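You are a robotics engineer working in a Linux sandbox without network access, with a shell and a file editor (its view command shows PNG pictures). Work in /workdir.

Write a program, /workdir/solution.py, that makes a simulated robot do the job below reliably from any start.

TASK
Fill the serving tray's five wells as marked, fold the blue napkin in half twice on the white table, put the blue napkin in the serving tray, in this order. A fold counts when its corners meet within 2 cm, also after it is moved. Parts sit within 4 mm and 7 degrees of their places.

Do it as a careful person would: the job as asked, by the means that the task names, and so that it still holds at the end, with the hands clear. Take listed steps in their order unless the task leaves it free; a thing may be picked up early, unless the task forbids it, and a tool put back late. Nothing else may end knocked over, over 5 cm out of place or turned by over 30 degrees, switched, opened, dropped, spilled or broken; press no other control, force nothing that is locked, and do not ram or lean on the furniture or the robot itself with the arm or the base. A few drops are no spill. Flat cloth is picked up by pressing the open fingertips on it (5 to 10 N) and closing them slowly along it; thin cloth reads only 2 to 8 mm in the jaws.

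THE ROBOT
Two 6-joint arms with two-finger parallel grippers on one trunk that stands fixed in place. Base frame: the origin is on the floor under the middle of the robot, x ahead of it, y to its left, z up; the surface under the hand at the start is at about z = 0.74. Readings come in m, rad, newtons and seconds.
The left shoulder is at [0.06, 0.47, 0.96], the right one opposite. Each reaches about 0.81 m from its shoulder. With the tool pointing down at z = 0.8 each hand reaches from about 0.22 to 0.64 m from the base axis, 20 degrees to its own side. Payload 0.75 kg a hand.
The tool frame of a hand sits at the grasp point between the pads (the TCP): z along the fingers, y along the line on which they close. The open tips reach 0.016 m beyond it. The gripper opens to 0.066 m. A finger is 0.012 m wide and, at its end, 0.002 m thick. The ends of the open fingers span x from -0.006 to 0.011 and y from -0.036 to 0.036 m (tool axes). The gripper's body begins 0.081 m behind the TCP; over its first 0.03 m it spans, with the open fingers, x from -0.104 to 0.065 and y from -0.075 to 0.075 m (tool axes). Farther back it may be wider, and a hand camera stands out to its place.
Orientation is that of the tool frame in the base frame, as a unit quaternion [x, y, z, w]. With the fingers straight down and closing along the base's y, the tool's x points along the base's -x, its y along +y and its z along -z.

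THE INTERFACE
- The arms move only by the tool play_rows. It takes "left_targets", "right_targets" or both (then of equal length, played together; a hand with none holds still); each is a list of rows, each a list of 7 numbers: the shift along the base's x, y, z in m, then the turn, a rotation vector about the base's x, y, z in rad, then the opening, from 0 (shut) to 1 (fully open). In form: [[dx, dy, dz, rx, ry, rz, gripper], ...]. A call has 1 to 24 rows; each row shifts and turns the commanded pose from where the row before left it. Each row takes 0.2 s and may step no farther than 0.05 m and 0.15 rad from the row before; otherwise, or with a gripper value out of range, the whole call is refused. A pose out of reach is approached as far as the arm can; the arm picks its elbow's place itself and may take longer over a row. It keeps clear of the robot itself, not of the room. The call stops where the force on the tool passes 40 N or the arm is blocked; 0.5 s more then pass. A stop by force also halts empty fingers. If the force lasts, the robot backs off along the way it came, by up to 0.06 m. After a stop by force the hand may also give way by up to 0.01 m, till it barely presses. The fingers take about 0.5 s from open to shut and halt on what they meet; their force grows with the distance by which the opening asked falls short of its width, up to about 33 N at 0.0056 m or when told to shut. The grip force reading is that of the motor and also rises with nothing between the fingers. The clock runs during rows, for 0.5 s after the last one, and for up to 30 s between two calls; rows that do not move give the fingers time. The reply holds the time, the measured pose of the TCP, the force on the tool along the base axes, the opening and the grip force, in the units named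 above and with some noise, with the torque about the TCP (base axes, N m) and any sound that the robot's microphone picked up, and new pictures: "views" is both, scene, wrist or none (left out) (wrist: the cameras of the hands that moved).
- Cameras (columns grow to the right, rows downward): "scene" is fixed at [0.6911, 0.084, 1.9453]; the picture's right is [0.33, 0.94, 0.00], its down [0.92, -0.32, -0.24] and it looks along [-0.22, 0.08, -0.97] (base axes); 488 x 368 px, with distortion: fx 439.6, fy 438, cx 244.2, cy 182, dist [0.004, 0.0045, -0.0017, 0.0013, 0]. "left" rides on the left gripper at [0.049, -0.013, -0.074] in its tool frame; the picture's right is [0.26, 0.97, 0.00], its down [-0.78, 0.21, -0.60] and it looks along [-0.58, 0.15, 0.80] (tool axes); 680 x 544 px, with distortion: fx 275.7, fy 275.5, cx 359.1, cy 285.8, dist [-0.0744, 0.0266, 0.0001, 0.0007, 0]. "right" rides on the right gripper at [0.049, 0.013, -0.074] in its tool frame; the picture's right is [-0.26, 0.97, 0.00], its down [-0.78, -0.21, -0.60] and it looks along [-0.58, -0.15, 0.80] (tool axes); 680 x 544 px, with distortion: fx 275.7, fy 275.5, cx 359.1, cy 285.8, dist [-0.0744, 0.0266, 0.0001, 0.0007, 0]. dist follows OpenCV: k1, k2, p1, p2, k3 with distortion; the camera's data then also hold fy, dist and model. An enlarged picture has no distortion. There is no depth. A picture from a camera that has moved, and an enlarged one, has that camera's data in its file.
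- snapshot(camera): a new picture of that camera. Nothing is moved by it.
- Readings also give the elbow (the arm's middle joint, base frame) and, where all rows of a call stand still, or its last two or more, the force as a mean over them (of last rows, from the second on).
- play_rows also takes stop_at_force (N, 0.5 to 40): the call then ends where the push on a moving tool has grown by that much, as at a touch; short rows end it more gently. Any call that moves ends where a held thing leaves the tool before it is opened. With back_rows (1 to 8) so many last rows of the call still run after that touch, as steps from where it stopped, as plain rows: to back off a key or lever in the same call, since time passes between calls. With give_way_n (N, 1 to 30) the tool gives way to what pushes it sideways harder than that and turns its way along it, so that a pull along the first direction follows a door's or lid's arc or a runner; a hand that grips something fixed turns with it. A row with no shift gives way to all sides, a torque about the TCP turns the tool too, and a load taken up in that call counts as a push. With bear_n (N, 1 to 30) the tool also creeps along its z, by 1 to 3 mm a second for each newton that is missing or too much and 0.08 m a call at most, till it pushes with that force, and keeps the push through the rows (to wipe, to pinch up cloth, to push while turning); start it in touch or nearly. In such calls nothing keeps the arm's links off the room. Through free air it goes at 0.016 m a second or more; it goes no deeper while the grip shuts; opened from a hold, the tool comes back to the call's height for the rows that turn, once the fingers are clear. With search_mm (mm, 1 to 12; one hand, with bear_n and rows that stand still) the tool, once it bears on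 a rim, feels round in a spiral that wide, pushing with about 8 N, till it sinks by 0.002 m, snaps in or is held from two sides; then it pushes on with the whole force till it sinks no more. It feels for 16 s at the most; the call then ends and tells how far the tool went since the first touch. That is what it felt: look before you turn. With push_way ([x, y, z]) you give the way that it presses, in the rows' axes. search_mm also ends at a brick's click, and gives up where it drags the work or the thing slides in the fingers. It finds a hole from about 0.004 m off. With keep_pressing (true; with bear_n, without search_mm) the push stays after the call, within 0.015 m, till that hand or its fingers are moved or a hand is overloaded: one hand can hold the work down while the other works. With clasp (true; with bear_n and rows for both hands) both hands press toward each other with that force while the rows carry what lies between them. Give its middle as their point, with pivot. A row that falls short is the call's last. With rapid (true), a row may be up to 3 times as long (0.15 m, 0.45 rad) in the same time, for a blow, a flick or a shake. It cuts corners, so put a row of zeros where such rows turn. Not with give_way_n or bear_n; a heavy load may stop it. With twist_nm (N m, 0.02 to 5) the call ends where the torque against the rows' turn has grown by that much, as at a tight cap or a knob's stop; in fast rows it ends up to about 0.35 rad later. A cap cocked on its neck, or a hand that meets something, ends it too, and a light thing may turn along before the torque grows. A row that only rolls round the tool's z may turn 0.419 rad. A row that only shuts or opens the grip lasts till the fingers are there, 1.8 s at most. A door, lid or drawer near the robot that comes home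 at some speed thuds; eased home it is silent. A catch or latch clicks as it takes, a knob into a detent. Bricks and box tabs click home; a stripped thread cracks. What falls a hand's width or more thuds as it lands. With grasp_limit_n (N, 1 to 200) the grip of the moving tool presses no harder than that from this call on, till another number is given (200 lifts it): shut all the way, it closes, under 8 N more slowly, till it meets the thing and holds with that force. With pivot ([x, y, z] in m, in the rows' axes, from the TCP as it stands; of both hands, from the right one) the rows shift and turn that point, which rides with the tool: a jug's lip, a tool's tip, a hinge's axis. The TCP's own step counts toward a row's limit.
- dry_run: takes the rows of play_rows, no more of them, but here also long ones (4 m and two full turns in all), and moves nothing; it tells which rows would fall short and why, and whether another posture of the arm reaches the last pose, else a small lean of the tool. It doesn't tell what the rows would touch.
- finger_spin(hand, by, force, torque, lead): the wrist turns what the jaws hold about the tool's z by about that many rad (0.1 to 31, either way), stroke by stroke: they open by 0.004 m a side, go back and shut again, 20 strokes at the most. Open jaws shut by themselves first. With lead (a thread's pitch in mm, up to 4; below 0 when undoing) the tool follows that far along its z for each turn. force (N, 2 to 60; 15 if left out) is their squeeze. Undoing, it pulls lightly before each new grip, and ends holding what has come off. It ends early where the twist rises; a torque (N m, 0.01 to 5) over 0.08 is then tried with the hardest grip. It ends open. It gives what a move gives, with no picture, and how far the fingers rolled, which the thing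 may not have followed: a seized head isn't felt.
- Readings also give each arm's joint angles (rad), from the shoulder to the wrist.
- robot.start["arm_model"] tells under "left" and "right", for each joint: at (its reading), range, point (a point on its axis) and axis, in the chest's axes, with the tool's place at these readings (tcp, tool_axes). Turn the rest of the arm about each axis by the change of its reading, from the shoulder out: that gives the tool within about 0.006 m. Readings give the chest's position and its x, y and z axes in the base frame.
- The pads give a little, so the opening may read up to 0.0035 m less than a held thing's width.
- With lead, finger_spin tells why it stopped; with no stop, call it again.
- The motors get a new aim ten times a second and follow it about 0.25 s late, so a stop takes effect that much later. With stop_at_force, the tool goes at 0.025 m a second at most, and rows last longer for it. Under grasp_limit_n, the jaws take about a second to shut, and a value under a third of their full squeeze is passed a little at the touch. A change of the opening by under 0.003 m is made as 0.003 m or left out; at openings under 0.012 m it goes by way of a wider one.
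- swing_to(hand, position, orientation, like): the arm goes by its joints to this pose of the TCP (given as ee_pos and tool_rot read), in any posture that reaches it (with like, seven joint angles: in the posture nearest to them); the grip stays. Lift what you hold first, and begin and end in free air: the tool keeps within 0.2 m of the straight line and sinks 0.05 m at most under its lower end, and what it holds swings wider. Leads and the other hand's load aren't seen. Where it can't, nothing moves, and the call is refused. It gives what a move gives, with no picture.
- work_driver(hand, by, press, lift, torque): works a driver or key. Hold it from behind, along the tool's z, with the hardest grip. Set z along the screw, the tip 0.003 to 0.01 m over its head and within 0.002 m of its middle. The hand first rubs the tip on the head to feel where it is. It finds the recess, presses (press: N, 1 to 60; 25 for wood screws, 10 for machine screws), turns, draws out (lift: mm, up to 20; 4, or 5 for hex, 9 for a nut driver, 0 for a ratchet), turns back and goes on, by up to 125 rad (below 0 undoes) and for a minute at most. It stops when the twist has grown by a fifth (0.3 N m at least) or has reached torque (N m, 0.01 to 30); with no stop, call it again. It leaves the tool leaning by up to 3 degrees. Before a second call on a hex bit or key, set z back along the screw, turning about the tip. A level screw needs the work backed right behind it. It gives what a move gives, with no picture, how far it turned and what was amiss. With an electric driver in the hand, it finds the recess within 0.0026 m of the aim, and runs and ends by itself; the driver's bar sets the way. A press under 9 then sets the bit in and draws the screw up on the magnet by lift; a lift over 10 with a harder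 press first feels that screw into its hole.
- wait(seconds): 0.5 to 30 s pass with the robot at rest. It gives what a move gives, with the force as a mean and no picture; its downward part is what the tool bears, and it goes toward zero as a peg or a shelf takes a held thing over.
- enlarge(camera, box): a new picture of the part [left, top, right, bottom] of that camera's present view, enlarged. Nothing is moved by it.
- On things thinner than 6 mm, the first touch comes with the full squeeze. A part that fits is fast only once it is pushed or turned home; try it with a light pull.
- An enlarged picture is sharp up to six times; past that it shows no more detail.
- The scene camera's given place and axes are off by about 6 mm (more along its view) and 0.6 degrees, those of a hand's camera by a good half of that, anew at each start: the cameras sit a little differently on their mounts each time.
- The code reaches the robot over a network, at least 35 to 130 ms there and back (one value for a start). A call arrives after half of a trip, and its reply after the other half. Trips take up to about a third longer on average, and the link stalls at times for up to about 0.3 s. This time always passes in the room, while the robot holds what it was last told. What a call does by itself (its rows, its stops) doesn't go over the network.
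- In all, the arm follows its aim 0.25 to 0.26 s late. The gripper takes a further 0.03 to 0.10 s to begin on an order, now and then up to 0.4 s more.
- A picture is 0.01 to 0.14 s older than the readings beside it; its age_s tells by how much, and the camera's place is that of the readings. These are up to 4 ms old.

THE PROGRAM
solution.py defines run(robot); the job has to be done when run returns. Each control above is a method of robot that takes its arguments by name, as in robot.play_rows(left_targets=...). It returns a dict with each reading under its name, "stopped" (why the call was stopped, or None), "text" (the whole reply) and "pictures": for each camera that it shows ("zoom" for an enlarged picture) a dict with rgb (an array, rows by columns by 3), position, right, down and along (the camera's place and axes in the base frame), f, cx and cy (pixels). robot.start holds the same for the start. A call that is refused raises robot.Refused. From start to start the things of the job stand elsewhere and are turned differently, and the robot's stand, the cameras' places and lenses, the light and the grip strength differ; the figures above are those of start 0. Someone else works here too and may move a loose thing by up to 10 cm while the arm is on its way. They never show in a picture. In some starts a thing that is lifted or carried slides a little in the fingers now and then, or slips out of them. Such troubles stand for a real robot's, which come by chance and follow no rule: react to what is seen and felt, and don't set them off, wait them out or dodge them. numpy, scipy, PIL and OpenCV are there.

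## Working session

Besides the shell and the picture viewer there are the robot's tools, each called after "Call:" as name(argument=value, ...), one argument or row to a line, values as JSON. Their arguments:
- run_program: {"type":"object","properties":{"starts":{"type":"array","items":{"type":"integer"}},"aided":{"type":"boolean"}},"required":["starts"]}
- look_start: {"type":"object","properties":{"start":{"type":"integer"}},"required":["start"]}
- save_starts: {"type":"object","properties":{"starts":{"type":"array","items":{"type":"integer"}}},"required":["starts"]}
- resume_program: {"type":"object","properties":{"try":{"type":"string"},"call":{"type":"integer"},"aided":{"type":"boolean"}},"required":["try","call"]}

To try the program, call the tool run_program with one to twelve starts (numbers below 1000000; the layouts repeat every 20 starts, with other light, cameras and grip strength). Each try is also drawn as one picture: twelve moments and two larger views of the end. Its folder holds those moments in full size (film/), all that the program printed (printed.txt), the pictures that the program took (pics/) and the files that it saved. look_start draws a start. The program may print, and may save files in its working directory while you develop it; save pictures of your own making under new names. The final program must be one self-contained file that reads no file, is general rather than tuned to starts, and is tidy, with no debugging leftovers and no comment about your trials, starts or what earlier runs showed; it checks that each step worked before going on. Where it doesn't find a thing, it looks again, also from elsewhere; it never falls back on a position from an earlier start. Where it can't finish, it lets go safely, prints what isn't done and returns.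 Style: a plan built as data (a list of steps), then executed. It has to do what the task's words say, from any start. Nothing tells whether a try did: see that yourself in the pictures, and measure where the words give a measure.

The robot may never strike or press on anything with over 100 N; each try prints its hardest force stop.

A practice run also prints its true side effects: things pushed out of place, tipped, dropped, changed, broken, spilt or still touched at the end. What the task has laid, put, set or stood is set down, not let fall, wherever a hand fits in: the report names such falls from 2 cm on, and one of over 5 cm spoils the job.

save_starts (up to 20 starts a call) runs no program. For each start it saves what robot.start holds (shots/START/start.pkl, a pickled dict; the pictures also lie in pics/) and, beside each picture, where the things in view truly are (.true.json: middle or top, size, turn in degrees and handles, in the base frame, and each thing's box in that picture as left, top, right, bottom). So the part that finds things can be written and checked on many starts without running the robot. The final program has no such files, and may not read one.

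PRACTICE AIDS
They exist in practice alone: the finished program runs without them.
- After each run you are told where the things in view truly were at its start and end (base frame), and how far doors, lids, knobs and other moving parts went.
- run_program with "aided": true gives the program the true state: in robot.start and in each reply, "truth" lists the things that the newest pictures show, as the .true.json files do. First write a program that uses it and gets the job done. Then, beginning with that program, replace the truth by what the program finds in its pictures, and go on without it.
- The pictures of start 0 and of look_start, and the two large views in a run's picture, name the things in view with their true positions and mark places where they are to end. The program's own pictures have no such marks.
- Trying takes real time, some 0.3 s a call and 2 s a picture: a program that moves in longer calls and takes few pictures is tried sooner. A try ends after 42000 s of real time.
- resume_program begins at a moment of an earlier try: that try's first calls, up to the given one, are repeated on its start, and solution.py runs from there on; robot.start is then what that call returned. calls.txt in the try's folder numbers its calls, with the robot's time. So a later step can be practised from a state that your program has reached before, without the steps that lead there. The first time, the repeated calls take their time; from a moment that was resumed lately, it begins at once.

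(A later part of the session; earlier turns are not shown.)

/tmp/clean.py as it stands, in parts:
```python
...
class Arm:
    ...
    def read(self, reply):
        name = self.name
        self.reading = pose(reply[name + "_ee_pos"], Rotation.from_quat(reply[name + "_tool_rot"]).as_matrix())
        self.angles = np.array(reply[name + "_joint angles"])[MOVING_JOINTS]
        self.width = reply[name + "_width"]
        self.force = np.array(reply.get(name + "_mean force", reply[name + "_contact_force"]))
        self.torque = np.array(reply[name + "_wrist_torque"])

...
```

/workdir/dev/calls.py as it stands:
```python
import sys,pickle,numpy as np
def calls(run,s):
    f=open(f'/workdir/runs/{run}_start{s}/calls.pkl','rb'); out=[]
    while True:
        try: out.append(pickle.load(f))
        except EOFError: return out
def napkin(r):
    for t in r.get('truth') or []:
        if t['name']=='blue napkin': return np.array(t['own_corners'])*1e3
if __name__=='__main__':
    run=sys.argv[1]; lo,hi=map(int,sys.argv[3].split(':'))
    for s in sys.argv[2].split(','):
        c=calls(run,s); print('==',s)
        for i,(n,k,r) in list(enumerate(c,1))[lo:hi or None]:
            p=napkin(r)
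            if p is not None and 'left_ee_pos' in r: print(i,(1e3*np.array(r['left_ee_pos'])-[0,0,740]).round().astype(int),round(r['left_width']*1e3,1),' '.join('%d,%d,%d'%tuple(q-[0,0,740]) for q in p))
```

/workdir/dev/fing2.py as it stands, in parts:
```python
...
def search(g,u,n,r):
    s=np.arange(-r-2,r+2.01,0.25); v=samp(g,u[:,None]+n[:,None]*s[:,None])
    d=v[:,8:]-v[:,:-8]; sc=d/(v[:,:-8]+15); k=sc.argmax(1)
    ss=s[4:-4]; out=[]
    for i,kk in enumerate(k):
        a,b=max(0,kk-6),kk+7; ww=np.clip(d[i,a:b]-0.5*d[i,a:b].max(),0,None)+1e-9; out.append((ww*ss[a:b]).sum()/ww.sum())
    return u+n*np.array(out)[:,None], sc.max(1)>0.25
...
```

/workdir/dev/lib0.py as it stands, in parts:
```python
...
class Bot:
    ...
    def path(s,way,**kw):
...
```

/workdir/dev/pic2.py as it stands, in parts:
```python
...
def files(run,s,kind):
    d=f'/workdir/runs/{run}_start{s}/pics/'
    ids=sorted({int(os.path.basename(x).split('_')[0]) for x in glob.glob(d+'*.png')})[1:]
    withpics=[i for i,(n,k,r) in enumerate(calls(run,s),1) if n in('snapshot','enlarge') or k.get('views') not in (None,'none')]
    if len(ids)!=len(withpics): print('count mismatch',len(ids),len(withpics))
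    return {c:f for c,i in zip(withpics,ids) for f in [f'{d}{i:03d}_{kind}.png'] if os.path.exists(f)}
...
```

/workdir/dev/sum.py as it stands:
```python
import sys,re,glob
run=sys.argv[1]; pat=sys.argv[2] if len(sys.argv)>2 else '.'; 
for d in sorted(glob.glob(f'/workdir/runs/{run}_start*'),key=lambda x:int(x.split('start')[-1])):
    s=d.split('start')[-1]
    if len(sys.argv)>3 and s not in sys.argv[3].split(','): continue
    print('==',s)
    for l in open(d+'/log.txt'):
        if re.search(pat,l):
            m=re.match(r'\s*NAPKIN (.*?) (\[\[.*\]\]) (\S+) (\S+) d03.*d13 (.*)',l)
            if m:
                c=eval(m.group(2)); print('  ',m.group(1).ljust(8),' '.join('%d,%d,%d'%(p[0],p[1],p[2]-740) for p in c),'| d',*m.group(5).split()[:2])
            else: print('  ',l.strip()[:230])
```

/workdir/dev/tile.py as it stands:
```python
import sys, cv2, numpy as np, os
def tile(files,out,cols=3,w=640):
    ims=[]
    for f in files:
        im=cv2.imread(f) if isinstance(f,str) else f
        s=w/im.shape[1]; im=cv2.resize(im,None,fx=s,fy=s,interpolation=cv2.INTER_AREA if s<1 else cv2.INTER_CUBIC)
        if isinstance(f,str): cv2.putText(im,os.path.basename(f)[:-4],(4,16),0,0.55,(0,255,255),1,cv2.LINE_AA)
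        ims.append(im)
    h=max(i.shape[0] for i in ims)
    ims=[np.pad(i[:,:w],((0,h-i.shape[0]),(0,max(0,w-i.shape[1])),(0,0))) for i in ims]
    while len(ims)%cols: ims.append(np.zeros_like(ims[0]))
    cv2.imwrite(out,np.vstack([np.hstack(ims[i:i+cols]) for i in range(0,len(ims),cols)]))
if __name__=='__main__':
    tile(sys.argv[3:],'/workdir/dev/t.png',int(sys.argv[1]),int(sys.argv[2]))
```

```bash
cd /workdir && python3 dev/sum.py 043 'AT (shut|seen|drawn|half|laid)|held|SPREAD left off|NAPKIN opened' 60,61,62,63,64,67 | cut -c1-190
```

```text
== 60
   [99] t=218.4 (264) | l [585.1 430.8 903. ] e[152.6 188.5  40.5] F[-14.   2.  -2.] w0.0 stopped in row 5 (left hand): the held thing left the tool; the commanded pose is now the measured o
   NOT SEATED an arm was stopped on its way (stopped in row 5 (left hand): the held thing left the tool; the commanded pose is now the measured one)
   AT shut tip off [0, -1, 4] corners from goal [[45, 26, 22], [46, -334, 1], [44, -338, 1], [35, 19, 24]] top 0.767 w 2.0
   held [43, 29, -9]
   AT seen tip off [-43, -29, 9] corners from goal [[3, -2, 21], [2, -361, 1], [1, -365, 1], [-7, -8, 23]] top 0.766 w 2.0
   AT drawn tip off [-39, 218, 187] corners from goal [[11, 240, 197], [2, 3, 1], [0, 0, 1], [0, 231, 203]] top 0.945 w 2.0
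   AT half tip off [-50, 88, 68] corners from goal [[-9, 121, 75], [3, 13, 1], [2, 9, 1], [-15, 107, 84]] top 0.826 w 2.0
   AT laid tip off [-48, 39, 13] corners from goal [[-3, 64, 27], [1, 17, 1], [0, 13, 1], [-12, 55, 30]] top 0.77 w 2.0
   opened   536,-9,27 547,-54,1 547,-58,1 528,-19,30 | d 13 4
   opened   554,-66,1 548,-54,1 548,-58,1 543,-70,2 | d 12 4
   SPREAD left off 17 [[4, -11, 1], [0, 2, 1], [0, -2, 1], [-7, -13, 2]] at [551, -45] top 0.765 0.26
   opened   698,237,8 699,238,7 697,238,8 686,237,9 | d 12 2
== 61
   AT shut tip off [0, 0, 4] corners from goal [[40, 35, 24], [55, -322, 1], [42, -340, 1], [38, 19, 20]] top 0.771 w 1.9
   held [45, 25, -9]
   AT seen tip off [-45, -25, 8] corners from goal [[-6, 11, 23], [12, -347, 1], [-1, -366, 1], [-7, -5, 19]] top 0.77 w 1.9
   AT drawn tip off [-49, 223, 187] corners from goal [[-10, 263, 196], [9, 18, 1], [-3, 1, 1], [-11, 244, 198]] top 0.948 w 1.9
   AT half tip off [-51, 88, 68] corners from goal [[-16, 127, 80], [9, 20, 1], [-3, 3, 1], [-17, 109, 78]] top 0.83 w 1.9
   AT laid tip off [-51, 36, 13] corners from goal [[-12, 68, 29], [6, 13, 1], [-4, -5, 1], [-14, 44, 33]] top 0.775 w 1.9
   opened   528,-12,29 548,-64,1 538,-83,1 526,-34,33 | d 22 21
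   opened   527,-11,30 549,-64,1 540,-83,1 529,-31,29 | d 20 21
   SPREAD left off 50 [[4, -40, 1], [5, 10, 1], [-5, -10, 1], [-8, -33, 1]] at [542, -73] top 0.762 0.28
== 62
   AT shut tip off [0, 0, 2] corners from goal [[46, 28, 18], [43, -333, 1], [43, -338, 1], [37, 21, 21]] top 0.766 w 2.4
   held [44, 28, -8]
   AT seen tip off [-44, -27, 7] corners from goal [[3, 2, 18], [1, -360, 1], [1, -365, 1], [-6, -6, 21]] top 0.766 w 2.4
   AT drawn tip off [-42, 219, 186] corners from goal [[9, 243, 195], [0, 6, 1], [0, 0, 1], [-2, 236, 201]] top 0.944 w 2.0
   AT half tip off [-51, 87, 70] corners from goal [[-10, 120, 75], [1, 13, 1], [2, 7, 1], [-16, 110, 84]] top 0.827 w 2.0
   AT laid tip off [-49, 36, 13] corners from goal [[-4, 64, 19], [-4, 1, 1], [-4, -4, 2], [-13, 49, 32]] top 0.772 w 2.0
   opened   547,-2,19 559,-64,1 561,-68,2 541,-18,32 | d 21 5
   opened   545,-1,18 561,-62,1 562,-67,2 541,-19,27 | d 21 5
   SPREAD left off 26 [[5, -20, 1], [0, 3, 1], [0, -3, 2], [-6, -23, 1]] at [555, -67] top 0.77 0.26
   opened   614,255,7 607,261,7 606,261,8 599,249,8 | d 16 1
== 63
   [103] t=195.1 (250) | l [601.4 323.1 872.1] e[-100.9   63.5   34.4] F[ 0. -0.  1.] w0.0 stopped in row 6 (left hand): the held thing left the tool; the commanded pose is now the measured 
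   NOT SEATED an arm was stopped on its way (stopped in row 6 (left hand): the held thing left the tool; the commanded pose is now the measured one)
   AT shut tip off [-1, -2, 3] corners from goal [[47, 28, 17], [45, -337, 1], [45, -339, 2], [36, 24, 18]] top 0.765 w 2.2
   held [46, 30, -8]
   AT seen tip off [-46, -29, 7] corners from goal [[3, 0, 17], [1, -365, 1], [1, -367, 2], [-8, -4, 18]] top 0.764 w 2.2
   AT drawn tip off [-47, 220, 188] corners from goal [[1, 251, 199], [-1, 2, 1], [0, 0, 2], [-7, 240, 203]] top 0.947 w 1.9
   AT half tip off [-54, 87, 69] corners from goal [[-16, 127, 71], [1, 12, 1], [2, 10, 2], [-21, 117, 79]] top 0.826 w 1.9
   AT laid tip off [-53, 35, 15] corners from goal [[-17, 73, 13], [1, 13, 1], [2, 11, 2], [-16, 51, 37]] top 0.777 w 1.9
   opened   526,5,14 550,-50,1 551,-52,2 528,-17,37 | d 32 2
   opened   544,-26,33 551,-49,1 553,-51,2 545,-71,1 | d 55 3
   SPREAD left off 23 [[3, -17, 1], [-1, 1, 1], [1, -1, 2], [-9, -20, 1]] at [542, -72] top 0.765 0.26
   opened   617,285,8 617,288,7 617,288,8 607,281,8 | d 11 1
== 64
   AT shut tip off [-1, -1, 4] corners from goal [[46, 29, 16], [44, -334, 1], [44, -339, 1], [36, 24, 16]] top 0.764 w 2.3
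   held [46, 28, -9]
   AT seen tip off [-47, -28, 8] corners from goal [[-1, 4, 13], [1, -361, 1], [1, -366, 1], [-10, -2, 15]] top 0.764 w 2.3
   AT drawn tip off [-57, 224, 187] corners from goal [[-10, 255, 197], [0, 4, 1], [-1, 0, 1], [-16, 244, 200]] top 0.944 w 2.1
   AT half tip off [-53, 90, 69] corners from goal [[-17, 131, 70], [0, 4, 1], [-1, 0, 1], [-17, 116, 76]] top 0.824 w 2.1
   AT laid tip off [-50, 37, 12] corners from goal [[-16, 77, 14], [-2, 1, 1], [-3, -3, 1], [-13, 47, 33]] top 0.773 w 2.1
   opened   526,2,16 546,-69,1 546,-74,1 530,-25,33 | d 32 5
   opened   547,-70,3 548,-66,1 548,-71,1 539,-72,3 | d 8 5
   SPREAD left off 11 [[-1, -1, 3], [0, 3, 1], [0, -3, 1], [-9, -3, 3]] at [537, -73] top 0.766 0.27
   opened   502,268,8 487,251,7 487,250,8 489,265,9 | d 13 1
== 67
   AT shut tip off [0, -2, 6] corners from goal [[47, 27, 20], [45, -336, 1], [45, -339, 2], [35, 22, 23]] top 0.768 w 2.0
   held [42, 30, -11]
   AT seen tip off [-42, -29, 10] corners from goal [[5, 1, 18], [2, -364, 1], [1, -366, 1], [-7, -6, 23]] top 0.767 w 2.0
   AT drawn tip off [-54, 218, 188] corners from goal [[-7, 249, 190], [1, 3, 1], [-1, 0, 1], [-15, 239, 201]] top 0.944 w 1.8
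   AT half tip off [-46, 89, 69] corners from goal [[-7, 125, 69], [1, 3, 1], [-1, 0, 1], [-13, 114, 81]] top 0.824 w 1.8
   AT laid tip off [-46, 38, 13] corners from goal [[1, 62, 26], [0, 2, 1], [-1, -1, 1], [-12, 54, 33]] top 0.773 w 1.8
   opened   548,-1,27 556,-58,1 556,-61,1 536,-10,33 | d 16 3
   opened   561,-57,2 558,-56,1 558,-58,1 549,-61,3 | d 13 2
   SPREAD left off 13 [[3, 0, 2], [0, 1, 1], [0, -1, 1], [-9, -3, 3]] at [561, -71] top 0.765 0.27
   opened   511,332,8 499,322,7 499,323,8 499,333,9 | d 12 1
```

```bash
cd /workdir && sed -n '/STEP fold the napkin in half /,/STEP take the/p' runs/043_start61/log.txt | head -40 | cut -c1-210; cat dev/sq.py | head -30; cat src/c_cloth_see.py
```

```text
STEP fold the napkin in half 77
[78] t=153.5 (204) | l [240.  561.4 999.1] e[ 0.   1.4 -0.8] F[5. 1. 2.] w64.0 | r [ 239.9 -500.5 1000.4] e[-0.1 -0.5  0.4] F[-4. -0. -2.] w65.9 
    draw clear 0.0
    truth map residual [ 0.6  0.4  1.5 -0.1 -1.1 -2.  -0.9  1.6]
[81] t=158.2 (209) | l [501.1  88.1 849.8] e[ 0.3  2.1 -0.1] F[-14.  10.  -0.] w47.0 | r [ 456.5 -241.3  851.1] e[ 0.6 -0.9  0.1] F[-6. -5.  1.] w46.4 
    bearings left 498 0.97 2.2 [ 0.1 -0.9  1.8 -0.5  2.7  3.5] [0. 0. 0.]
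    bearings right 469 0.98 1.3 [ -3.3  -0.5   1.9  11.9  11.  -57.6] [0. 0. 0.]
[82] t=159.8 (210) | l [498.2  77.4 766.1] e[ 0.6  1.9 -0.2] F[-12.   9.   3.] w47.0 | r [ 454.6 -241.4  765.6] e[ 0.6  0.1 -0.3] F[0. 1. 2.] w46.4 
[83] t=162.2 (215) | l [500.4  72.5 759.8] e[ 2.7 -3.1 -6.5] F[-11.   9.   6.] w47.0 | r [ 455.  -240.9  758.5] e[ 0.9  0.7 -7.4] F[-0. -0.  7.] w46.4 
    pressed left [ 1.3 -1.8  3.4] [-0.4 -0.4 -0.1]
    pressed right [-0.9 -0.5  2.5] [-0.2  0.  -0.1]
[84] t=165.7 (227) | l [500.4  70.3 759.5] e[ 0.  -2.2 -0.3] F[-4.  4.  8.] w2.2 | r [ 454.8 -240.4  758.6] e[-0.2  0.5  0.1] F[3. 1. 8.] w2.7 
    closed left [ 1.4 -4.   3.1] [-0.6 -0.6 -0.5] WIDTH 2.2
    closed right [-1.  -0.   2.6] [-0.2 -0.1  0. ] WIDTH 2.7
    NAPKIN closed [[350, 121, 741], [305, -238, 741], [587, -293, 741], [669, 60, 741]] 0.758 0.88 d03 d12 d01 d23 d02 d13 325 287 362 362 477 470
    left_y 0.045
[85] t=166.9 (230) | l [502.3  67.6 800.7] e[ 1.9 -2.8  1.3] F[ 0.  1. -5.] w2.2 | r [ 456.9 -238.   800.2] e[2.1 2.5 1.5] F[ 3.  1. -4.] w2.4 
[86] t=170.8 (243) | l [570.9  48.5 940.9] e[ 0.6 -3.   4.7] F[-9.  7. -0.] w2.2 | r [ 574.9 -267.1  939.9] e[0.5 2.2 2.5] F[-12.  -5.  -2.] w2.4 
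    NAPKIN hanging [[586, 73, 758], [555, -285, 775], [581, -295, 772], [597, 67, 764]] 0.937 0.1 d03 d12 d01 d23 d02 d13 14 28 360 362 368 355
[87] t=174.0 (253) | l [568.6  52.9 930.5] e[ 2.  -2.6 -0.6] F[11. -7. -4.] w2.2 
[88] t=175.2 (257) | l [564.8  54.4 923.4] e[ 0.4  0.  -3.9] F[ 9. -7. -4.] w2.2 
[89] t=179.4 (273) | l [350.6  52.9 759.6] e[ 0.6  0.2 -0.9] F[ 4. -6. -6.] w2.4 | r [ 356.7 -267.5  765.5] e[0.2 1.8 1. ] F[ 6.  4. -3.] w2.4 
    NAPKIN laid [[529, 80, 741], [517, -282, 741], [503, -299, 741], [525, 63, 742]] 0.765 0.51 d03 d12 d01 d23 d02 d13 17 22 362 363 380 345
[90] t=180.4 (276) | r [ 356.5 -265.9  769.3] e[-0.2  1.7  0.8] F[-1. -2. -5.] w20.5 
[91] t=182.3 (281) | r [ 340.6 -266.4  856.7] e[0.1 3.  0.8] F[ 0.  1. -5.] w20.5 
[92] t=186.1 (291) | r [ 239.5 -497.3 1001.8] e[-0.5  2.7  1.8] F[ 1.  1. -4.] w20.5 
SPREAD fold1 385 [[-8, 376, 1], [6, 9, 1], [-6, -9, 1], [-11, 359, 2]] at [508, -292] top 0.765 0.52
    sides [14, 190, 1, 180]
STEP take the folded napkin's open corner 94
STEP fold the napkin in half again 105
[106] t=216.3 (407) | r [ 240.4 -498.  1002.4] e[0.5 2.  2.5] F[5. 1. 2.] w60.5 
    held [45, 25, -9]
[109] t=218.0 (413) | r [ 239.4 -499.6  999.5] e[-0.5  0.4 -0.4] F[5. 1. 3.] w60.5 
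AT seen tip off [-45, -25, 8] corners from goal [[-6, 11, 23], [12, -347, 1], [-1, -366, 1], [-7, -5, 19]] top 0.77 w 1.9
[112] t=223.0 (429) | r [325.1  47.8 843.2] e[1.9 0.8 3.2] F[-1. -6.  2.] w51.6 
    bearings right 135 0.97 1.2 [-1.6 -2.1 -0.8 -2.6  6.8  4.3] [0. 0. 0.]
[113] t=224.3 (433) | r [355.8  60.4 775.5] e[ 2.1 -0.1  0.4] F[-3. -8.  4.] w51.6 
[114] t=227.1 (442) | r [356.1  60.9 762.6] e[  2.3   0.4 -12.5] F[-3. -8.  6.] w51.3 
    pressed right [ 1.8 -1.2  3.7] [-0.2 -0.4 -0.1]
[115] t=230.5 (460) | r [366.7  49.1 762.8] e[-3.  13.6  0.9] F[1. 6. 6.] w3.5 
"""rectified views of the napkin after the second fold (or at the end); usage sq.py RUN [marker]"""
import sys,re,json,glob; sys.path.insert(0,'/workdir/dev')
import cv2, numpy as np, offl
from pic2 import files
from tile import tile
S=offl.load()
run=sys.argv[1]; mark=sys.argv[2] if len(sys.argv)>2 else 'FOLD2'
def pic(f):
    j=json.load(open(f[:-4]+'.json')); j['rgb']=cv2.imread(f)[...,::-1]; return j
ims=[]
for d in sorted(glob.glob(f'/workdir/runs/{run}_start*'),key=lambda d:int(d.split('start')[1])):
    s=int(d.split('start')[1]); t=open(d+'/log.txt').read()
    if mark not in t: continue
    n=int(re.findall(r'\[(\d+)\] t=',t[:t.index(mark)])[-1]); fs=files(run,s,'zoom'); c=min(x for x in fs if x>=n)
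    v=S.View(pic(fs[c])); cl=S.Cloth(v,0.747,S.WORK_AREA); m=cl.box()[0][:2,3]
    p=S.Map(v,m-0.12,m+0.12,0.747,0.0006); im=np.ascontiguousarray(np.clip(p.shade*235,0,255).astype('uint8')[::-1,::-1,::-1])
    for k in range(0,400,33): cv2.line(im,(k,392),(k,400),(0,0,255),1); cv2.line(im,(392,k),(400,k),(0,0,255),1)
    cv2.putText(im,f's{s}',(4,20),0,0.7,(0,0,0),2); ims.append(im)
tile(ims,'/workdir/dev/t.png',4,400)


# ---------------------------------------------------------------- seeing the napkin

CHECK_LOOK = (0.85, 0.52, 0.17, 0.25)
CHECK_PITCH, STRIPE, CHECKS = 0.0603, 0.0133, 6
HALF_SIDE = CHECKS * CHECK_PITCH / 2
WORK_AREA = ((0.16, -0.42), (0.86, 0.62))


class Map:
    """A picture redrawn as seen from straight above, on a level plane; rows run along x and columns along y."""

    def __init__(self, view, low, high, height, cell=0.001):
        self.low, self.cell, self.height = np.array(low[:2], float), cell, height
        axes = [np.arange(a, b, cell) for a, b in zip(low[:2], high[:2])]
        self.points = grid(*axes, [height]).reshape(len(axes[0]), len(axes[1]), 3)
        pixels = view.project(self.points)
        self.seen = view.sees(pixels, 0)
        self.rgb = view.colour(pixels, 0.5) * self.seen[..., None]
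        bright = self.rgb[self.seen] if self.seen.any() else np.ones((1, 3))
        self.white = np.median(bright[bright.min(1) >= np.percentile(bright.min(1), 85)], 0)
        self.shade = self.rgb / np.maximum(self.white, 1)

    def place(self, columns_rows):
        cells = np.asarray(columns_rows, float).reshape(-1, 2)[:, ::-1]
        return np.c_[self.low + cells * self.cell, np.full(len(cells), self.height)]

    def cells(self, points):
        return ((np.asarray(points)[..., :2] - self.low) / self.cell)[..., ::-1]

    def blueness(self):
        red, _, blue = np.moveaxis(self.shade, -1, 0)
        return (blue - red) / (blue + red + 0.1)


def check_edges(plan):
    """The outlines of the napkin's dark squares."""
    dark = plan.blueness() > 0.27
    red = cv2.GaussianBlur(plan.shade[..., 0], (0, 0), 0.8)
    slope = np.stack(np.gradient(cv2.GaussianBlur(red, (0, 0), 1.2))[::-1], -1)
    edges = Edges()
    for outline in cv2.findContours(dark.astype(np.uint8), cv2.RETR_LIST, cv2.CHAIN_APPROX_NONE)[0]:
        if cv2.contourArea(outline) * plan.cell ** 2 < 4e-4:
            continue
        cells = outline[::8, 0].astype(np.float32)
        outward = unit(sample(slope, cells))
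        offsets = np.arange(-4, 4.1, 0.25)
        rise = np.maximum(np.gradient(sample(red, cells[:, None] + outward[:, None] * offsets[:, None]), axis=1), 0)
        weights = np.maximum(rise - 0.5 * rise.max(1, keepdims=True), 0) + 1e-9
        cells = cells + outward * ((weights * offsets).sum(1) / weights.sum(1))[:, None]
        across = np.c_[outward[:, ::-1], np.zeros(len(cells))]
        edges += Edges(plan.place(cells), np.cross(UP, across), [CHECK_LOOK] * len(cells))[rise.sum(1) > 0.2]
    return edges


def flat(point, yaw):
    """A frame on the table."""
    return pose([point[0], point[1], TABLE_Z], turn(UP * yaw))


def on_table(points):
    return points * [1, 1, 0] + UP * TABLE_Z


def rigid_fit(points, places):
    """The level shift and turn that take the points closest to the places."""
    a, b = points - points.mean(0), places - places.mean(0)
    rotation = turn(UP * np.arctan2(np.cross(a, b)[:, 2].sum(), (a * b)[:, :2].sum()))
    return pose(places.mean(0) - rotation @ points.mean(0), rotation)


class Cloth:
    """What a picture shows of the napkin: its outline, the middles of its whole dark squares, and their edges."""

    def __init__(self, view, height, area):
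        self.plan = plan = Map(view, *area, height)
        self.blue = blue = cv2.GaussianBlur(plan.blueness(), (0, 0), 1.0) * (plan.shade[..., 2] > 0.3)
        squares = cv2.morphologyEx((blue > 0.27).astype(np.uint8), cv2.MORPH_OPEN, np.ones((5, 5)))
        cloth = cv2.morphologyEx((blue > 0.045) * cv2.dilate(squares, np.ones((45, 45))), cv2.MORPH_CLOSE, np.ones((5, 5)))
        labels, count = ndimage.label(cv2.morphologyEx(cloth, cv2.MORPH_OPEN, np.ones((3, 3))))
        darks = ndimage.sum(blue > 0.27, labels, np.arange(count + 1))
        if darks[1:].max(initial=0) * plan.cell ** 2 < 0.003:
            raise Trouble("the napkin is not in sight")
        mask = ndimage.binary_fill_holes(labels == 1 + darks[1:].argmax())
        self.outline = plan.place(cv2.findContours(mask.astype(np.uint8), cv2.RETR_EXTERNAL, cv2.CHAIN_APPROX_NONE)[0][0])
        self.share = mask.sum() * plan.cell ** 2 / (2 * HALF_SIDE) ** 2
        self.edges = check_edges(plan)
        red = cv2.GaussianBlur(plan.shade[..., 0], (0, 0), 0.8)
        dark = mask & (red < (np.median(red[mask & (blue > 0.27)]) + np.median(red[mask & (blue < 0.2)])) / 2)
        dark = cv2.morphologyEx(dark.astype(np.uint8), cv2.MORPH_OPEN, np.ones((7, 7)))
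        _, _, stats, middles = cv2.connectedComponentsWithStats(dark)
        sizes = stats[:, cv2.CC_STAT_AREA] * (plan.cell / (CHECK_PITCH - STRIPE)) ** 2
        self.squares = plan.place(middles[(sizes > 0.8) & (sizes < 1.25)])

    def box(self):
        """The frame of the smallest rectangle round the outline, turned by 45 degrees at most, and its sides."""
        corners = cv2.boxPoints(cv2.minAreaRect(self.outline[:, :2].astype(np.float32)))
        frame = flat(corners.mean(0), wrap(4 * heading(corners[1] - corners[0])) / 4)
        return frame, np.ptp(apply(inverse(frame), self.outline), axis=0)[:2]

    def border(self, point, outward, width=0.015):
        """The outline's outermost place on the line through the point."""
        offsets = self.outline - point
        reach = offsets[abs(offsets @ np.cross(UP, outward)) < width] @ outward
        if not len(reach):
            raise Trouble("the napkin's border is hidden")
        return point + outward * np.median(reach[reach > reach.max() - 0.006])

    def blueness_at(self, points):
        return sample(self.blue, self.plan.cells(points))


class Weave:
    """The napkin's own shape, taken while it lies open: where its threads run, in a frame at its middle.

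    Once it is folded, the frame is that of the layer which was last seen on top.
    """

    def __init__(self):
        self.frame, self.threads, self.squares, self.weights = np.eye(4), None, None, None

    def learn(self, cloth):
        frame, _ = cloth.box()
        if len(cloth.squares) < 30:
            raise Trouble("the napkin is not seen lying open")
        local = apply(inverse(frame), cloth.squares)[:, :2]
        index = np.round((local - (local.min(0) + local.max(0)) / 2) / CHECK_PITCH - 0.5) + 0.5
        self.threads = np.c_[index * CHECK_PITCH, np.zeros(len(index))]
        for axis, way in enumerate(np.eye(3)[:2]):
            beyond = [cloth.squares[index[:, axis] * side > 2] + side * CHECK_PITCH / 2 * frame[:3, axis] for side in (-1, 1)]
            low, high = (np.median(cloth.blueness_at(points)) for points in beyond)
            self.threads += np.sign(low - high) * STRIPE / 2 * way
        self.frame = rigid_fit(self.threads, cloth.squares)
        self.squares = apply(inverse(self.frame), cloth.squares)
        nearness = self.nearness(self.threads)
        self.weights = np.linalg.solve(nearness + 0.01 * np.eye(len(nearness)), self.squares - self.threads)

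    def nearness(self, threads):
        distances = np.linalg.norm(np.reshape(threads, (-1, 1, 3)) - self.threads, axis=2)
        return np.exp(-0.5 * (distances / 0.08) ** 2)

    def at(self, along, across):
        """Where the point lies that is that far from the middle, counted along the threads."""
        threads = np.stack(np.broadcast_arrays(along, across, 0.0), -1)
        return on_table(apply(self.frame, threads + (self.nearness(threads) @ self.weights).reshape(threads.shape)))

    def follow(self, cloth, guess, uppermost):
        """Finds the frame of the part that is uppermost (a test on thread places), from a guess."""
        own = self.squares[uppermost(self.threads)]
        for reach in (0.029, 0.015, 0.006):
            distances = np.linalg.norm(apply(guess, own)[:, None] - cloth.squares, axis=2)
            matched = distances.min(1, initial=1) < reach
            if matched.sum() < max(2, len(own) / 2):
                raise Trouble("the napkin's top layer does not lie flat")
            guess = rigid_fit(own[matched], cloth.squares[distances.argmin(1)[matched]])
        self.frame = guess


def see_napkin(body, height):
    """The napkin in an enlarged scene picture, taken to lie at this height over the table."""
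    outline = Cloth(body.scene_view(), TABLE_Z + height, WORK_AREA).outline[:, :2]
    middle, half = (outline.min(0) + outline.max(0)) / 2, np.maximum(np.ptp(outline, axis=0) / 2 + 0.04, 0.2)
    view = body.scene_view(grid(*np.transpose([middle - half, middle + half]), [TABLE_Z]))
    return Cloth(view, TABLE_Z + height, (middle - half - 0.05, middle + half + 0.05))
```

```bash
cd /workdir && python3 - <<'E'
import re,glob
for run in ('036','037','038','039','043'):
  for d in sorted(glob.glob(f'/workdir/runs/{run}_start*'),key=lambda x:int(x.split('start')[-1])):
    t=open(d+'/log.txt').read()
    m=re.search(r'closed left.*WIDTH (\S+)\n.*closed right.*WIDTH (\S+)\n.*NAPKIN closed.*d02 d13 (\d+) (\d+)',t); f=re.search(r'SPREAD fold1 \d+ (.*?) at',t)
    if m and f:
        import numpy as np
        c=np.array(eval(f.group(1)))
        print(d[-12:],m.groups(),(c[0]-c[3])[:2],(c[1]-c[2])[:2])
E
python3 dev/pic2.py 3 560 043:61:right:82,83,84,86 043:61:zoom:79,93
```

```text
s/036_start0 ('1.9', '2.3', '322', '321') [14  4] [2 6]
s/036_start1 ('1.6', '1.8', '320', '320') [11  5] [0 6]
s/036_start3 ('1.8', '4.8', '321', '321') [21  5] [-2  4]
s/036_start4 ('1.7', '2.0', '319', '321') [14  4] [0 6]
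s/036_start6 ('2.4', '1.7', '320', '322') [12  5] [0 4]
s/036_start7 ('4.0', '2.0', '321', '324') [14  2] [0 4]
s/036_start9 ('1.9', '2.5', '322', '323') [12  4] [0 4]
/036_start10 ('3.7', '2.0', '321', '322') [11  5] [2 4]
/036_start14 ('2.1', '1.9', '322', '321') [20  4] [4 4]
/036_start17 ('2.0', '4.4', '320', '320') [15  5] [2 6]
/036_start18 ('1.8', '1.8', '323', '323') [13  5] [4 2]
/036_start19 ('2.7', '3.5', '321', '321') [14  5] [-2  4]
s/037_start0 ('4.9', '2.7', '321', '306') [22 -7] [-20  -4]
s/037_start1 ('1.6', '1.8', '320', '320') [10  5] [0 6]
s/037_start3 ('1.8', '1.8', '321', '320') [17  4] [2 4]
s/037_start4 ('3.9', '2.0', '321', '320') [12  3] [-2  6]
s/037_start6 ('1.9', '1.9', '321', '322') [ 25 -11] [-30 -12]
s/037_start7 ('1.6', '2.0', '320', '323') [12  4] [0 2]
s/037_start9 ('1.9', '4.0', '322', '321') [17  2] [0 4]
/037_start14 ('1.9', '1.9', '320', '325') [18  3] [2 2]
/037_start17 ('4.0', '2.0', '317', '322') [ 17 -13] [-34 -10]
/037_start18 ('1.8', '1.8', '322', '322') [15  5] [2 2]
/037_start19 ('2.3', '3.1', '321', '321') [8 5] [0 6]
s/038_start0 ('1.9', '1.5', '322', '322') [16  2] [4 2]
s/038_start1 ('2.2', '1.8', '320', '320') [7 6] [-2  8]
s/038_start3 ('1.6', '1.8', '321', '322') [12  5] [2 4]
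s/038_start4 ('2.0', '1.7', '321', '322') [11  5] [2 6]
s/038_start6 ('2.4', '3.4', '322', '322') [10  8] [0 6]
s/038_start7 ('2.0', '1.6', '320', '323') [9 5] [2 4]
s/038_start9 ('3.1', '3.1', '324', '322') [18  1] [2 2]
/038_start10 ('1.7', '3.7', '318', '322') [12  4] [0 4]
/038_start14 ('1.9', '1.9', '320', '321') [14  5] [2 4]
/038_start17 ('2.4', '4.4', '321', '322') [13  6] [4 6]
/038_start18 ('1.8', '1.8', '320', '321') [14  5] [2 2]
/038_start19 ('2.0', '2.0', '320', '320') [8 5] [0 6]
/039_start40 ('2.0', '2.0', '321', '323') [15  5] [2 6]
/039_start41 ('2.0', '2.0', '320', '321') [15  4] [0 4]
/039_start43 ('2.1', '1.8', '322', '323') [16  2] [2 4]
/039_start44 ('1.8', '1.8', '322', '321') [13  5] [2 6]
/039_start46 ('2.1', '2.7', '321', '322') [22  3] [0 4]
/039_start47 ('1.9', '4.0', '323', '321') [12  4] [0 4]
/039_start49 ('1.6', '1.9', '321', '321') [12  4] [2 2]
/039_start50 ('4.2', '4.6', '322', '324') [14  6] [0 6]
/039_start54 ('2.3', '1.8', '321', '321') [12  5] [2 4]
/039_start57 ('2.0', '2.0', '321', '321') [15  5] [2 4]
/039_start58 ('4.6', '3.6', '323', '322') [15  6] [2 2]
/039_start59 ('2.5', '1.8', '322', '321') [10  8] [2 8]
/043_start60 ('2.0', '2.0', '323', '323') [13  5] [2 4]
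/043_start61 ('2.2', '2.7', '325', '287') [ 3 17] [12 18]
/043_start62 ('2.4', '4.4', '320', '322') [12  6] [0 6]
/043_start63 ('1.9', '1.5', '319', '322') [15  4] [0 4]
/043_start64 ('2.1', '4.0', '322', '321') [12  6] [0 6]
/043_start65 ('1.8', '4.8', '322', '322') [19  5] [0 6]
/043_start67 ('1.8', '2.3', '322', '323') [17  2] [0 4]
/043_start68 ('2.0', '1.7', '322', '322') [12  5] [2 4]
/043_start70 ('2.3', '2.3', '322', '321') [6 7] [0 8]
/043_start71 ('2.3', '2.3', '320', '322') [10  5] [2 6]
/043_start74 ('2.9', '4.6', '322', '321') [16  5] [2 4]
/043_start77 ('1.8', '1.8', '321', '322') [21  5] [2 4]
```

View /workdir/dev/t.png

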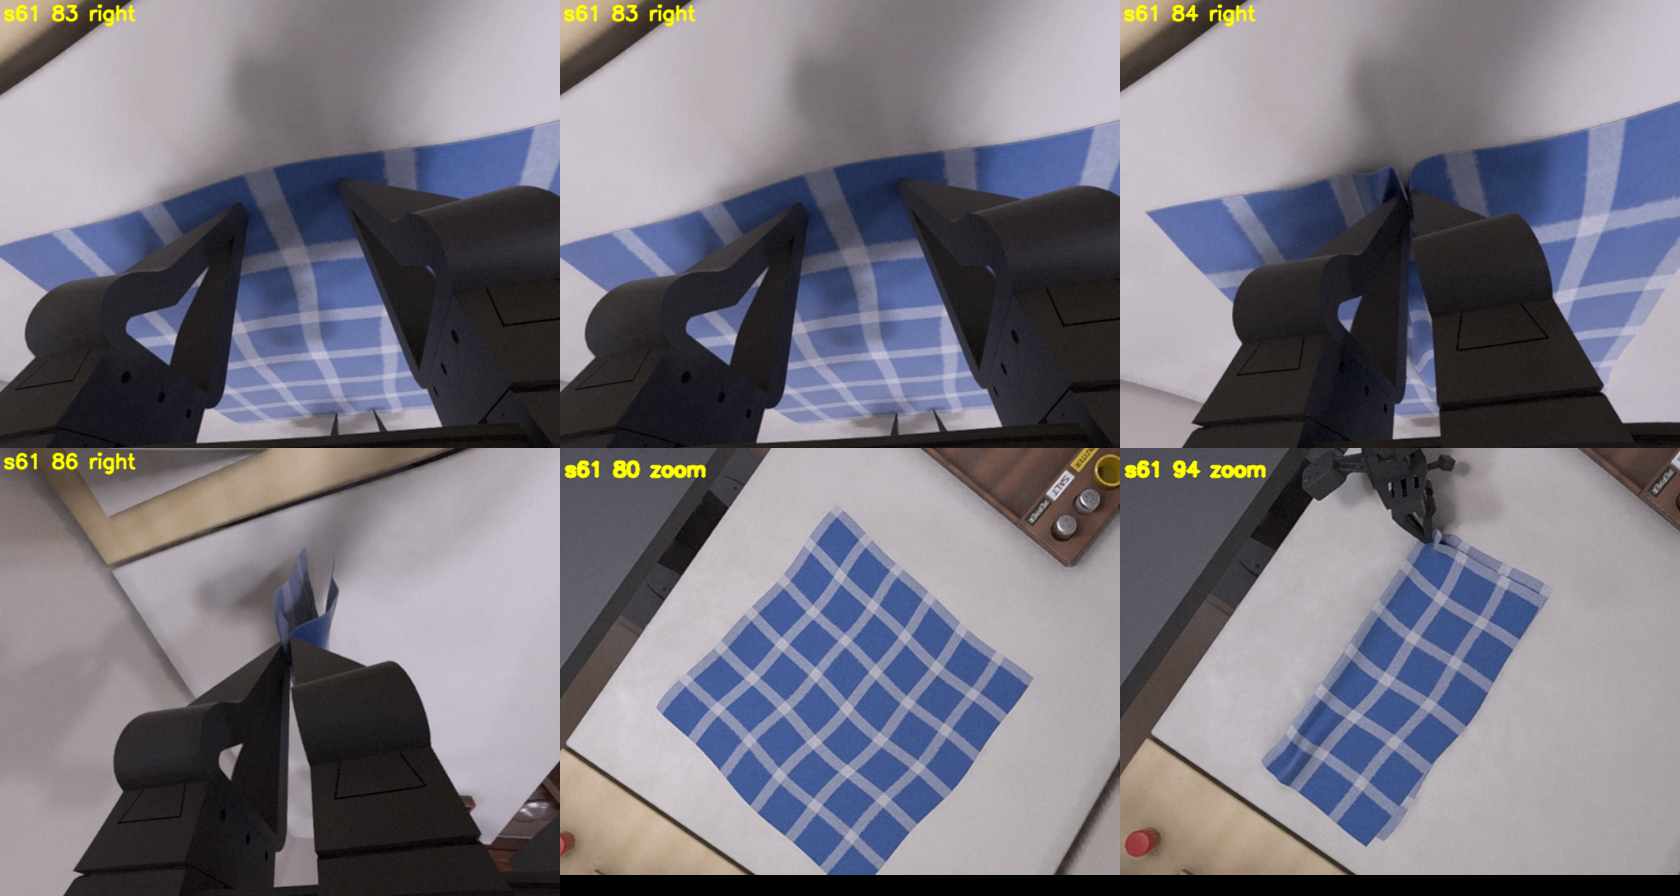

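```bash
cd /workdir && cat > dev/t46.py <<'E'
import re,glob,sys
import numpy as np
np.set_printoptions(linewidth=200)
for run in sys.argv[1:]:
  for d in sorted(glob.glob(f'/workdir/runs/{run}_start*'),key=lambda x:int(x.split('start')[-1])):
    t=open(d+'/log.txt').read()
    def at(tag):
        m=re.search(rf'AT {tag} tip off (\[.*?\]) corners from goal (\[\[.*?\]\])',t); return m and (np.array(eval(m.group(1))),np.array(eval(m.group(2))))
    lo=re.search(r'SPREAD left off (\d+) (\[\[.*?\]\]) at (\[.*?\])',t); end=re.search(r'SPREAD END (\d+) (\[\[.*?\]\])',t)
    if not lo or not at('half'): continue
    b=[at(k)[1][1:3,1].mean() for k in('drawn','half','laid')]
    op=[np.array(eval(x)) for x in re.findall(r'NAPKIN opened (\[\[.*?\]\])',t[t.index('AT laid'):t.index('SPREAD left off')])]
    c=np.array(eval(lo.group(2)))
    print(d[-11:],'held',re.search(r'held (\[.*?\])',t).group(1),'bottom',np.round(b).astype(int),'tip',at('laid')[0][1:],'laid c0 c3',at('laid')[1][[0,3],1:].ravel(),'open c0 c3',(op[1][[0,3]]-op[1][1:3].mean(0))[:,1:].ravel().round().astype(int),'off',c[[0,3],1],'end',-np.array(eval(end.group(2)))[[0,3],1] if end else '')
E
python3 dev/t46.py 039 043
```

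```text
039_start40 held [45, 30, -10] bottom [ 2  7 11] tip [37 12] laid c0 c3 [61 30 54 29] open c0 c3 [ -4   0 -10   1] off [ -6 -10] end [5 4]
039_start41 held [44, 30, -9] bottom [ 1  5 -2] tip [35 15] laid c0 c3 [68 26 47 33] open c0 c3 [ 70  26 -10   0] off [-10 -10] end [15 18]
039_start43 held [45, 28, -5] bottom [1 6 6] tip [38 14] laid c0 c3 [71 31 53 36] open c0 c3 [ 64  24 -14   0] off [-12 -14] end [5 2]
039_start44 held [44, 31, -11] bottom [2 2 2] tip [37 12] laid c0 c3 [71 20 51 33] open c0 c3 [-2  1 -4  1] off [-3 -4] end [20 21]
039_start46 held [47, 29, -9] bottom [2 3 3] tip [37 13] laid c0 c3 [73 17 53 34] open c0 c3 [-4  0 -8  1] off [-4 -7] end [4 3]
039_start47 held [44, 29, -10] bottom [2 4 3] tip [36 14] laid c0 c3 [76 15 52 31] open c0 c3 [-2  1 -6  1] off [-3 -7] end [13  9]
039_start49 held [43, 28, -10] bottom [2 4 0] tip [36 17] laid c0 c3 [73 20 58 38] open c0 c3 [ 54  20 -10   2] off [-9 -9] end [3 3]
039_start50 held [45, 30, -10] bottom [2 7 6] tip [36 13] laid c0 c3 [82 11 50 33] open c0 c3 [54 14 -8  2] off [-5 -7] end [4 4]
039_start54 held [43, 31, -11] bottom [ 2  8 10] tip [38 14] laid c0 c3 [68 28 55 33] open c0 c3 [-6  0 -8  1] off [-6 -8] end [0 3]
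039_start58 held [43, 30, -11] bottom [ 0  0 -2] tip [38 15] laid c0 c3 [80 19 55 35] open c0 c3 [-4  1 -4  1] off [-3 -3] end [6 6]
039_start59 held [44, 30, -11] bottom [ 4  8 14] tip [37 14] laid c0 c3 [76 18 54 32] open c0 c3 [-14   1 -14   0] off [-15 -14] end [-1  1]
043_start60 held [43, 29, -9] bottom [ 2 11 15] tip [39 13] laid c0 c3 [64 27 55 30] open c0 c3 [-10   0 -14   1] off [-11 -13] end [-1 -2]
043_start61 held [45, 25, -9] bottom [10 12  4] tip [36 13] laid c0 c3 [68 29 44 33] open c0 c3 [62 29 42 28] off [-40 -33] end 
043_start62 held [44, 28, -8] bottom [ 3 10 -2] tip [36 13] laid c0 c3 [64 19 49 32] open c0 c3 [64 16 46 26] off [-20 -23] end [ -7 -12]
043_start63 held [46, 30, -8] bottom [ 1 11 12] tip [35 15] laid c0 c3 [73 13 51 37] open c0 c3 [ 24  32 -21   0] off [-17 -20] end [-4 -5]
043_start64 held [46, 28, -9] bottom [ 2  2 -1] tip [37 12] laid c0 c3 [77 14 47 33] open c0 c3 [-2  2 -4  2] off [-1 -3] end [18 15]
043_start65 held [44, 30, -12] bottom [ 2 10 10] tip [35 12] laid c0 c3 [64 24 47 31] open c0 c3 [ -5   0 -10   0] off [ -6 -10] end [1 1]
043_start67 held [42, 30, -11] bottom [2 2 0] tip [38 13] laid c0 c3 [62 26 54 33] open c0 c3 [ 0  1 -4  2] off [ 0 -3] end [10 10]
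043_start68 held [45, 28, -7] bottom [ 3 12 16] tip [39 13] laid c0 c3 [67 25 58 29] open c0 c3 [ 28  30 -14   1] off [ -9 -13] end [3 0]
043_start70 held [44, 31, -11] bottom [ 4 14 16] tip [38 14] laid c0 c3 [67 28 55 33] open c0 c3 [-12   2 -13   1] off [-12 -12] end [-2 -1]
043_start71 held [45, 30, -11] bottom [ 2 12 12] tip [37 12] laid c0 c3 [65 26 52 33] open c0 c3 [ -8   2 -12   1] off [ -9 -11] end [0 1]
043_start74 held [42, 31, -11] bottom [1 5 8] tip [37 14] laid c0 c3 [79 19 51 33] open c0 c3 [-12   0 -14   1] off [-12 -13] end [0 2]
043_start77 held [46, 29, -10] bottom [2 7 8] tip [38 13] laid c0 c3 [76 17 51 33] open c0 c3 [-14   0 -16   0] off [-14 -15] end [0 0]
```

```bash
cd /workdir && for s in 60 62 64; do grep -B3 "AT laid" runs/043_start$s/log.txt | grep -o "^\[[0-9]*\]" | tail -1; done; python3 - <<'E'
import sys,re; sys.path.insert(0,'/workdir/dev')
import cv2, numpy as np
from pic2 import files
from tile import tile
ims=[]
for s in (60,62,64):
    t=open(f'/workdir/runs/043_start{s}/log.txt').read()
    n=int(re.findall(r'\[(\d+)\] t=',t[:t.index('AT laid')])[-1])
    ims.append(cv2.resize(cv2.imread(files('043',s,'scene')[n])[100:300,100:350],(680,544),interpolation=cv2.INTER_CUBIC))
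    ims.append(cv2.imread(files('043',s,'left')[n-1])); ims.append(cv2.imread(files('043',s,'left')[n])); ims.append(cv2.imread(files('043',s,'right')[n-1]))
tile(ims,'/workdir/dev/t.png',4,450)
E
```

```text
[177]
[185]
[149]
```

View /workdir/dev/t.png

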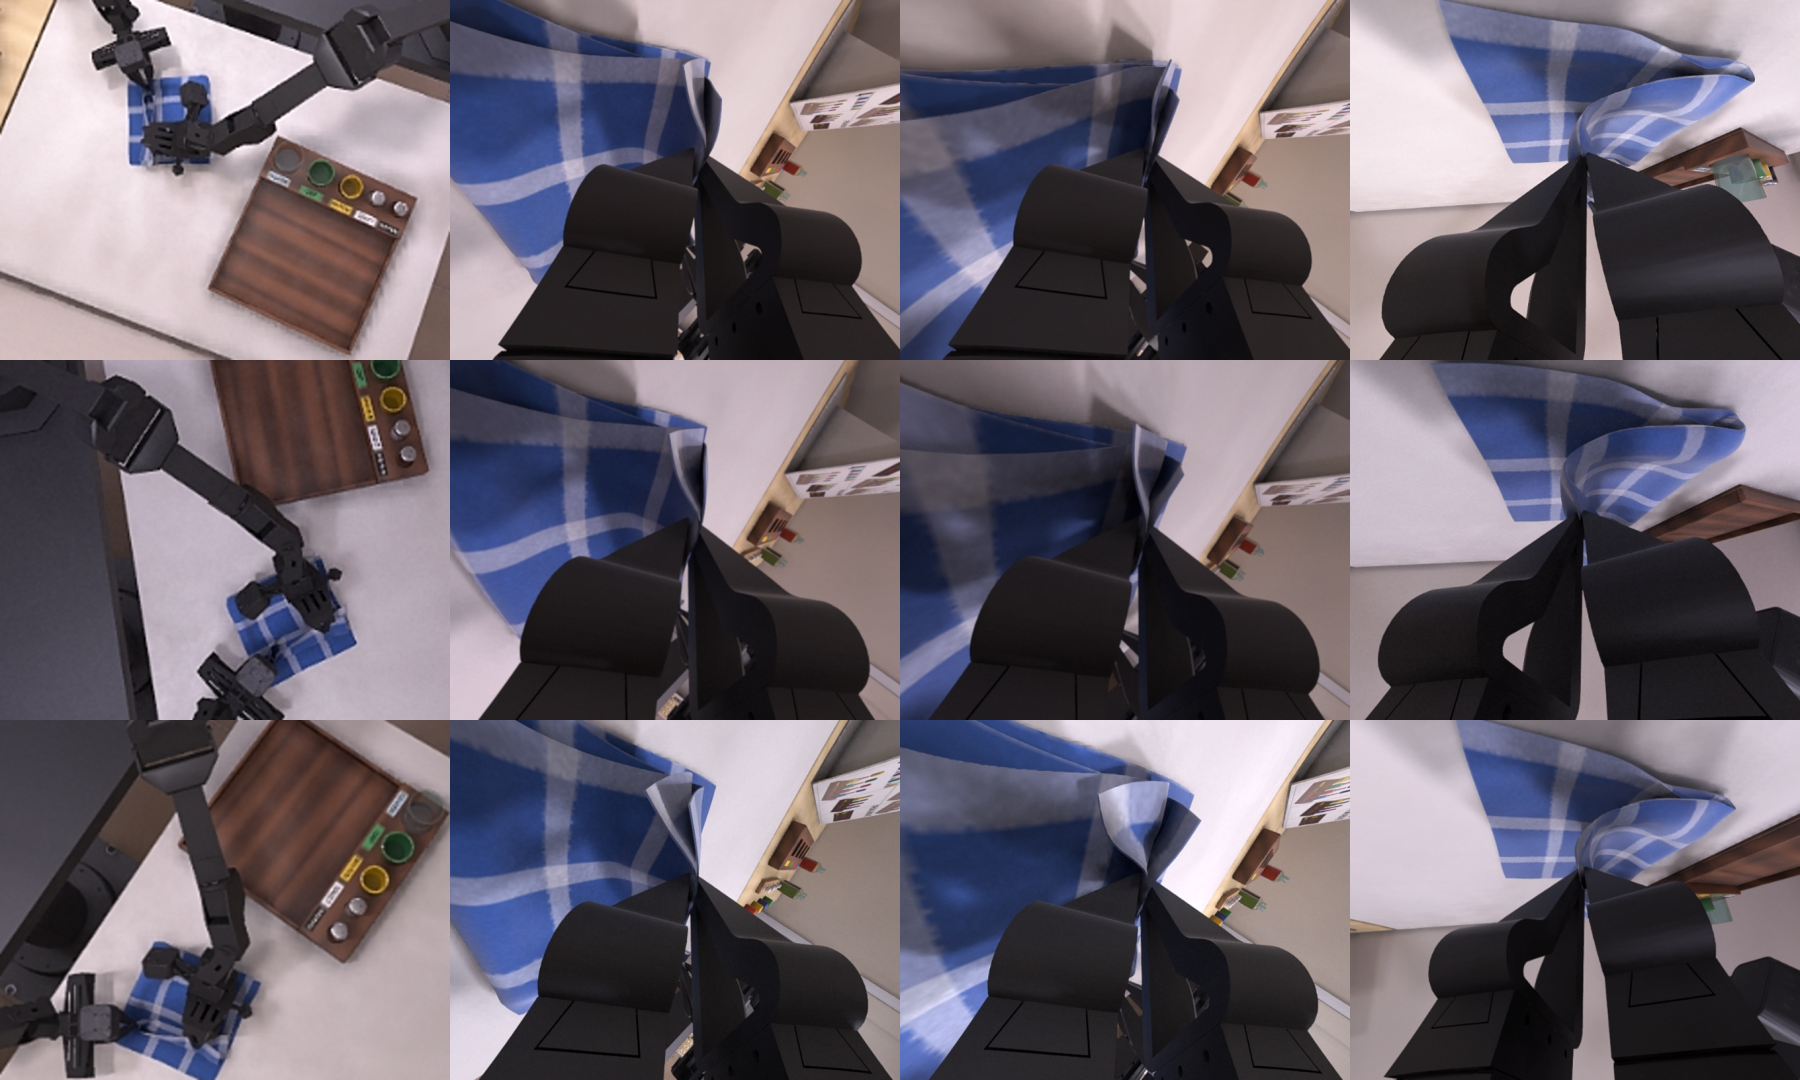

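```bash
cd /workdir && sed -n '/AT laid/,/SPREAD left off/p' runs/043_start62/log.txt | cut -c1-200;  python3 - <<'E'
import sys,re; sys.path.insert(0,'/workdir/dev')
import cv2, numpy as np
from pic2 import files
from tile import tile
ims=[]
for s in (62,61,60):
    t=open(f'/workdir/runs/043_start{s}/log.txt').read()
    n=int(re.findall(r'\[(\d+)\] t=',t[:t.index('AT laid')])[-1])
    L=files('043',s,'left'); ks=[k for k in sorted(L) if k>n][:2]
    ims+= [cv2.imread(L[k]) for k in [n]+ks]
    Z=files('043',s,'zoom'); ims.append(cv2.resize(cv2.imread(Z[min(k for k in Z if k>n)]),(680,544)))
tile(ims,'/workdir/dev/t.png',4,450)
E
```

```text
AT laid tip off [-49, 36, 13] corners from goal [[-4, 64, 19], [-4, 1, 1], [-4, -4, 2], [-13, 49, 32]] top 0.772 w 2.0
[186] t=348.4 (710) | r [405.5 -89.4 764.1] e[-2.2 -1.3 -4.8] F[ 4.  6. -5.] w43.8 
    NAPKIN opened [[547, -2, 759], [559, -64, 741], [561, -68, 742], [541, -18, 772]] 0.773 0.25 d03 d12 d01 d23 d02 d13 21 5 66 62 70 58
[187] t=350.5 (723) | r [408.9 -95.1 841. ] e[ 1.4 -6.6 -7.9] F[-0.  1. -4.] w43.8 
[188] t=354.0 (737) | r [ 243.8 -510.2  994.8] e[ 4.1 -9.9 -5. ] F[-3.  2. -5.] w43.8 
[189] t=355.4 (744) | l [502.2 -42.5 781.8] e[1.8 2.1 0.8] F[-9.  9.  5.] w46.0 
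    NAPKIN opened [[545, -1, 758], [561, -62, 741], [562, -67, 742], [541, -19, 767]] 0.771 0.25 d03 d12 d01 d23 d02 d13 21 5 65 58 70 54
[190] t=358.1 (756) | l [509.9 -87.7 857.7] e[ 2.8  1.3 -2.9] F[-0.  0. -5.] w46.0 
SPREAD left off 26 [[5, -20, 1], [0, 3, 1], [0, -3, 2], [-6, -23, 1]] at [555, -67] top 0.77 0.26
```

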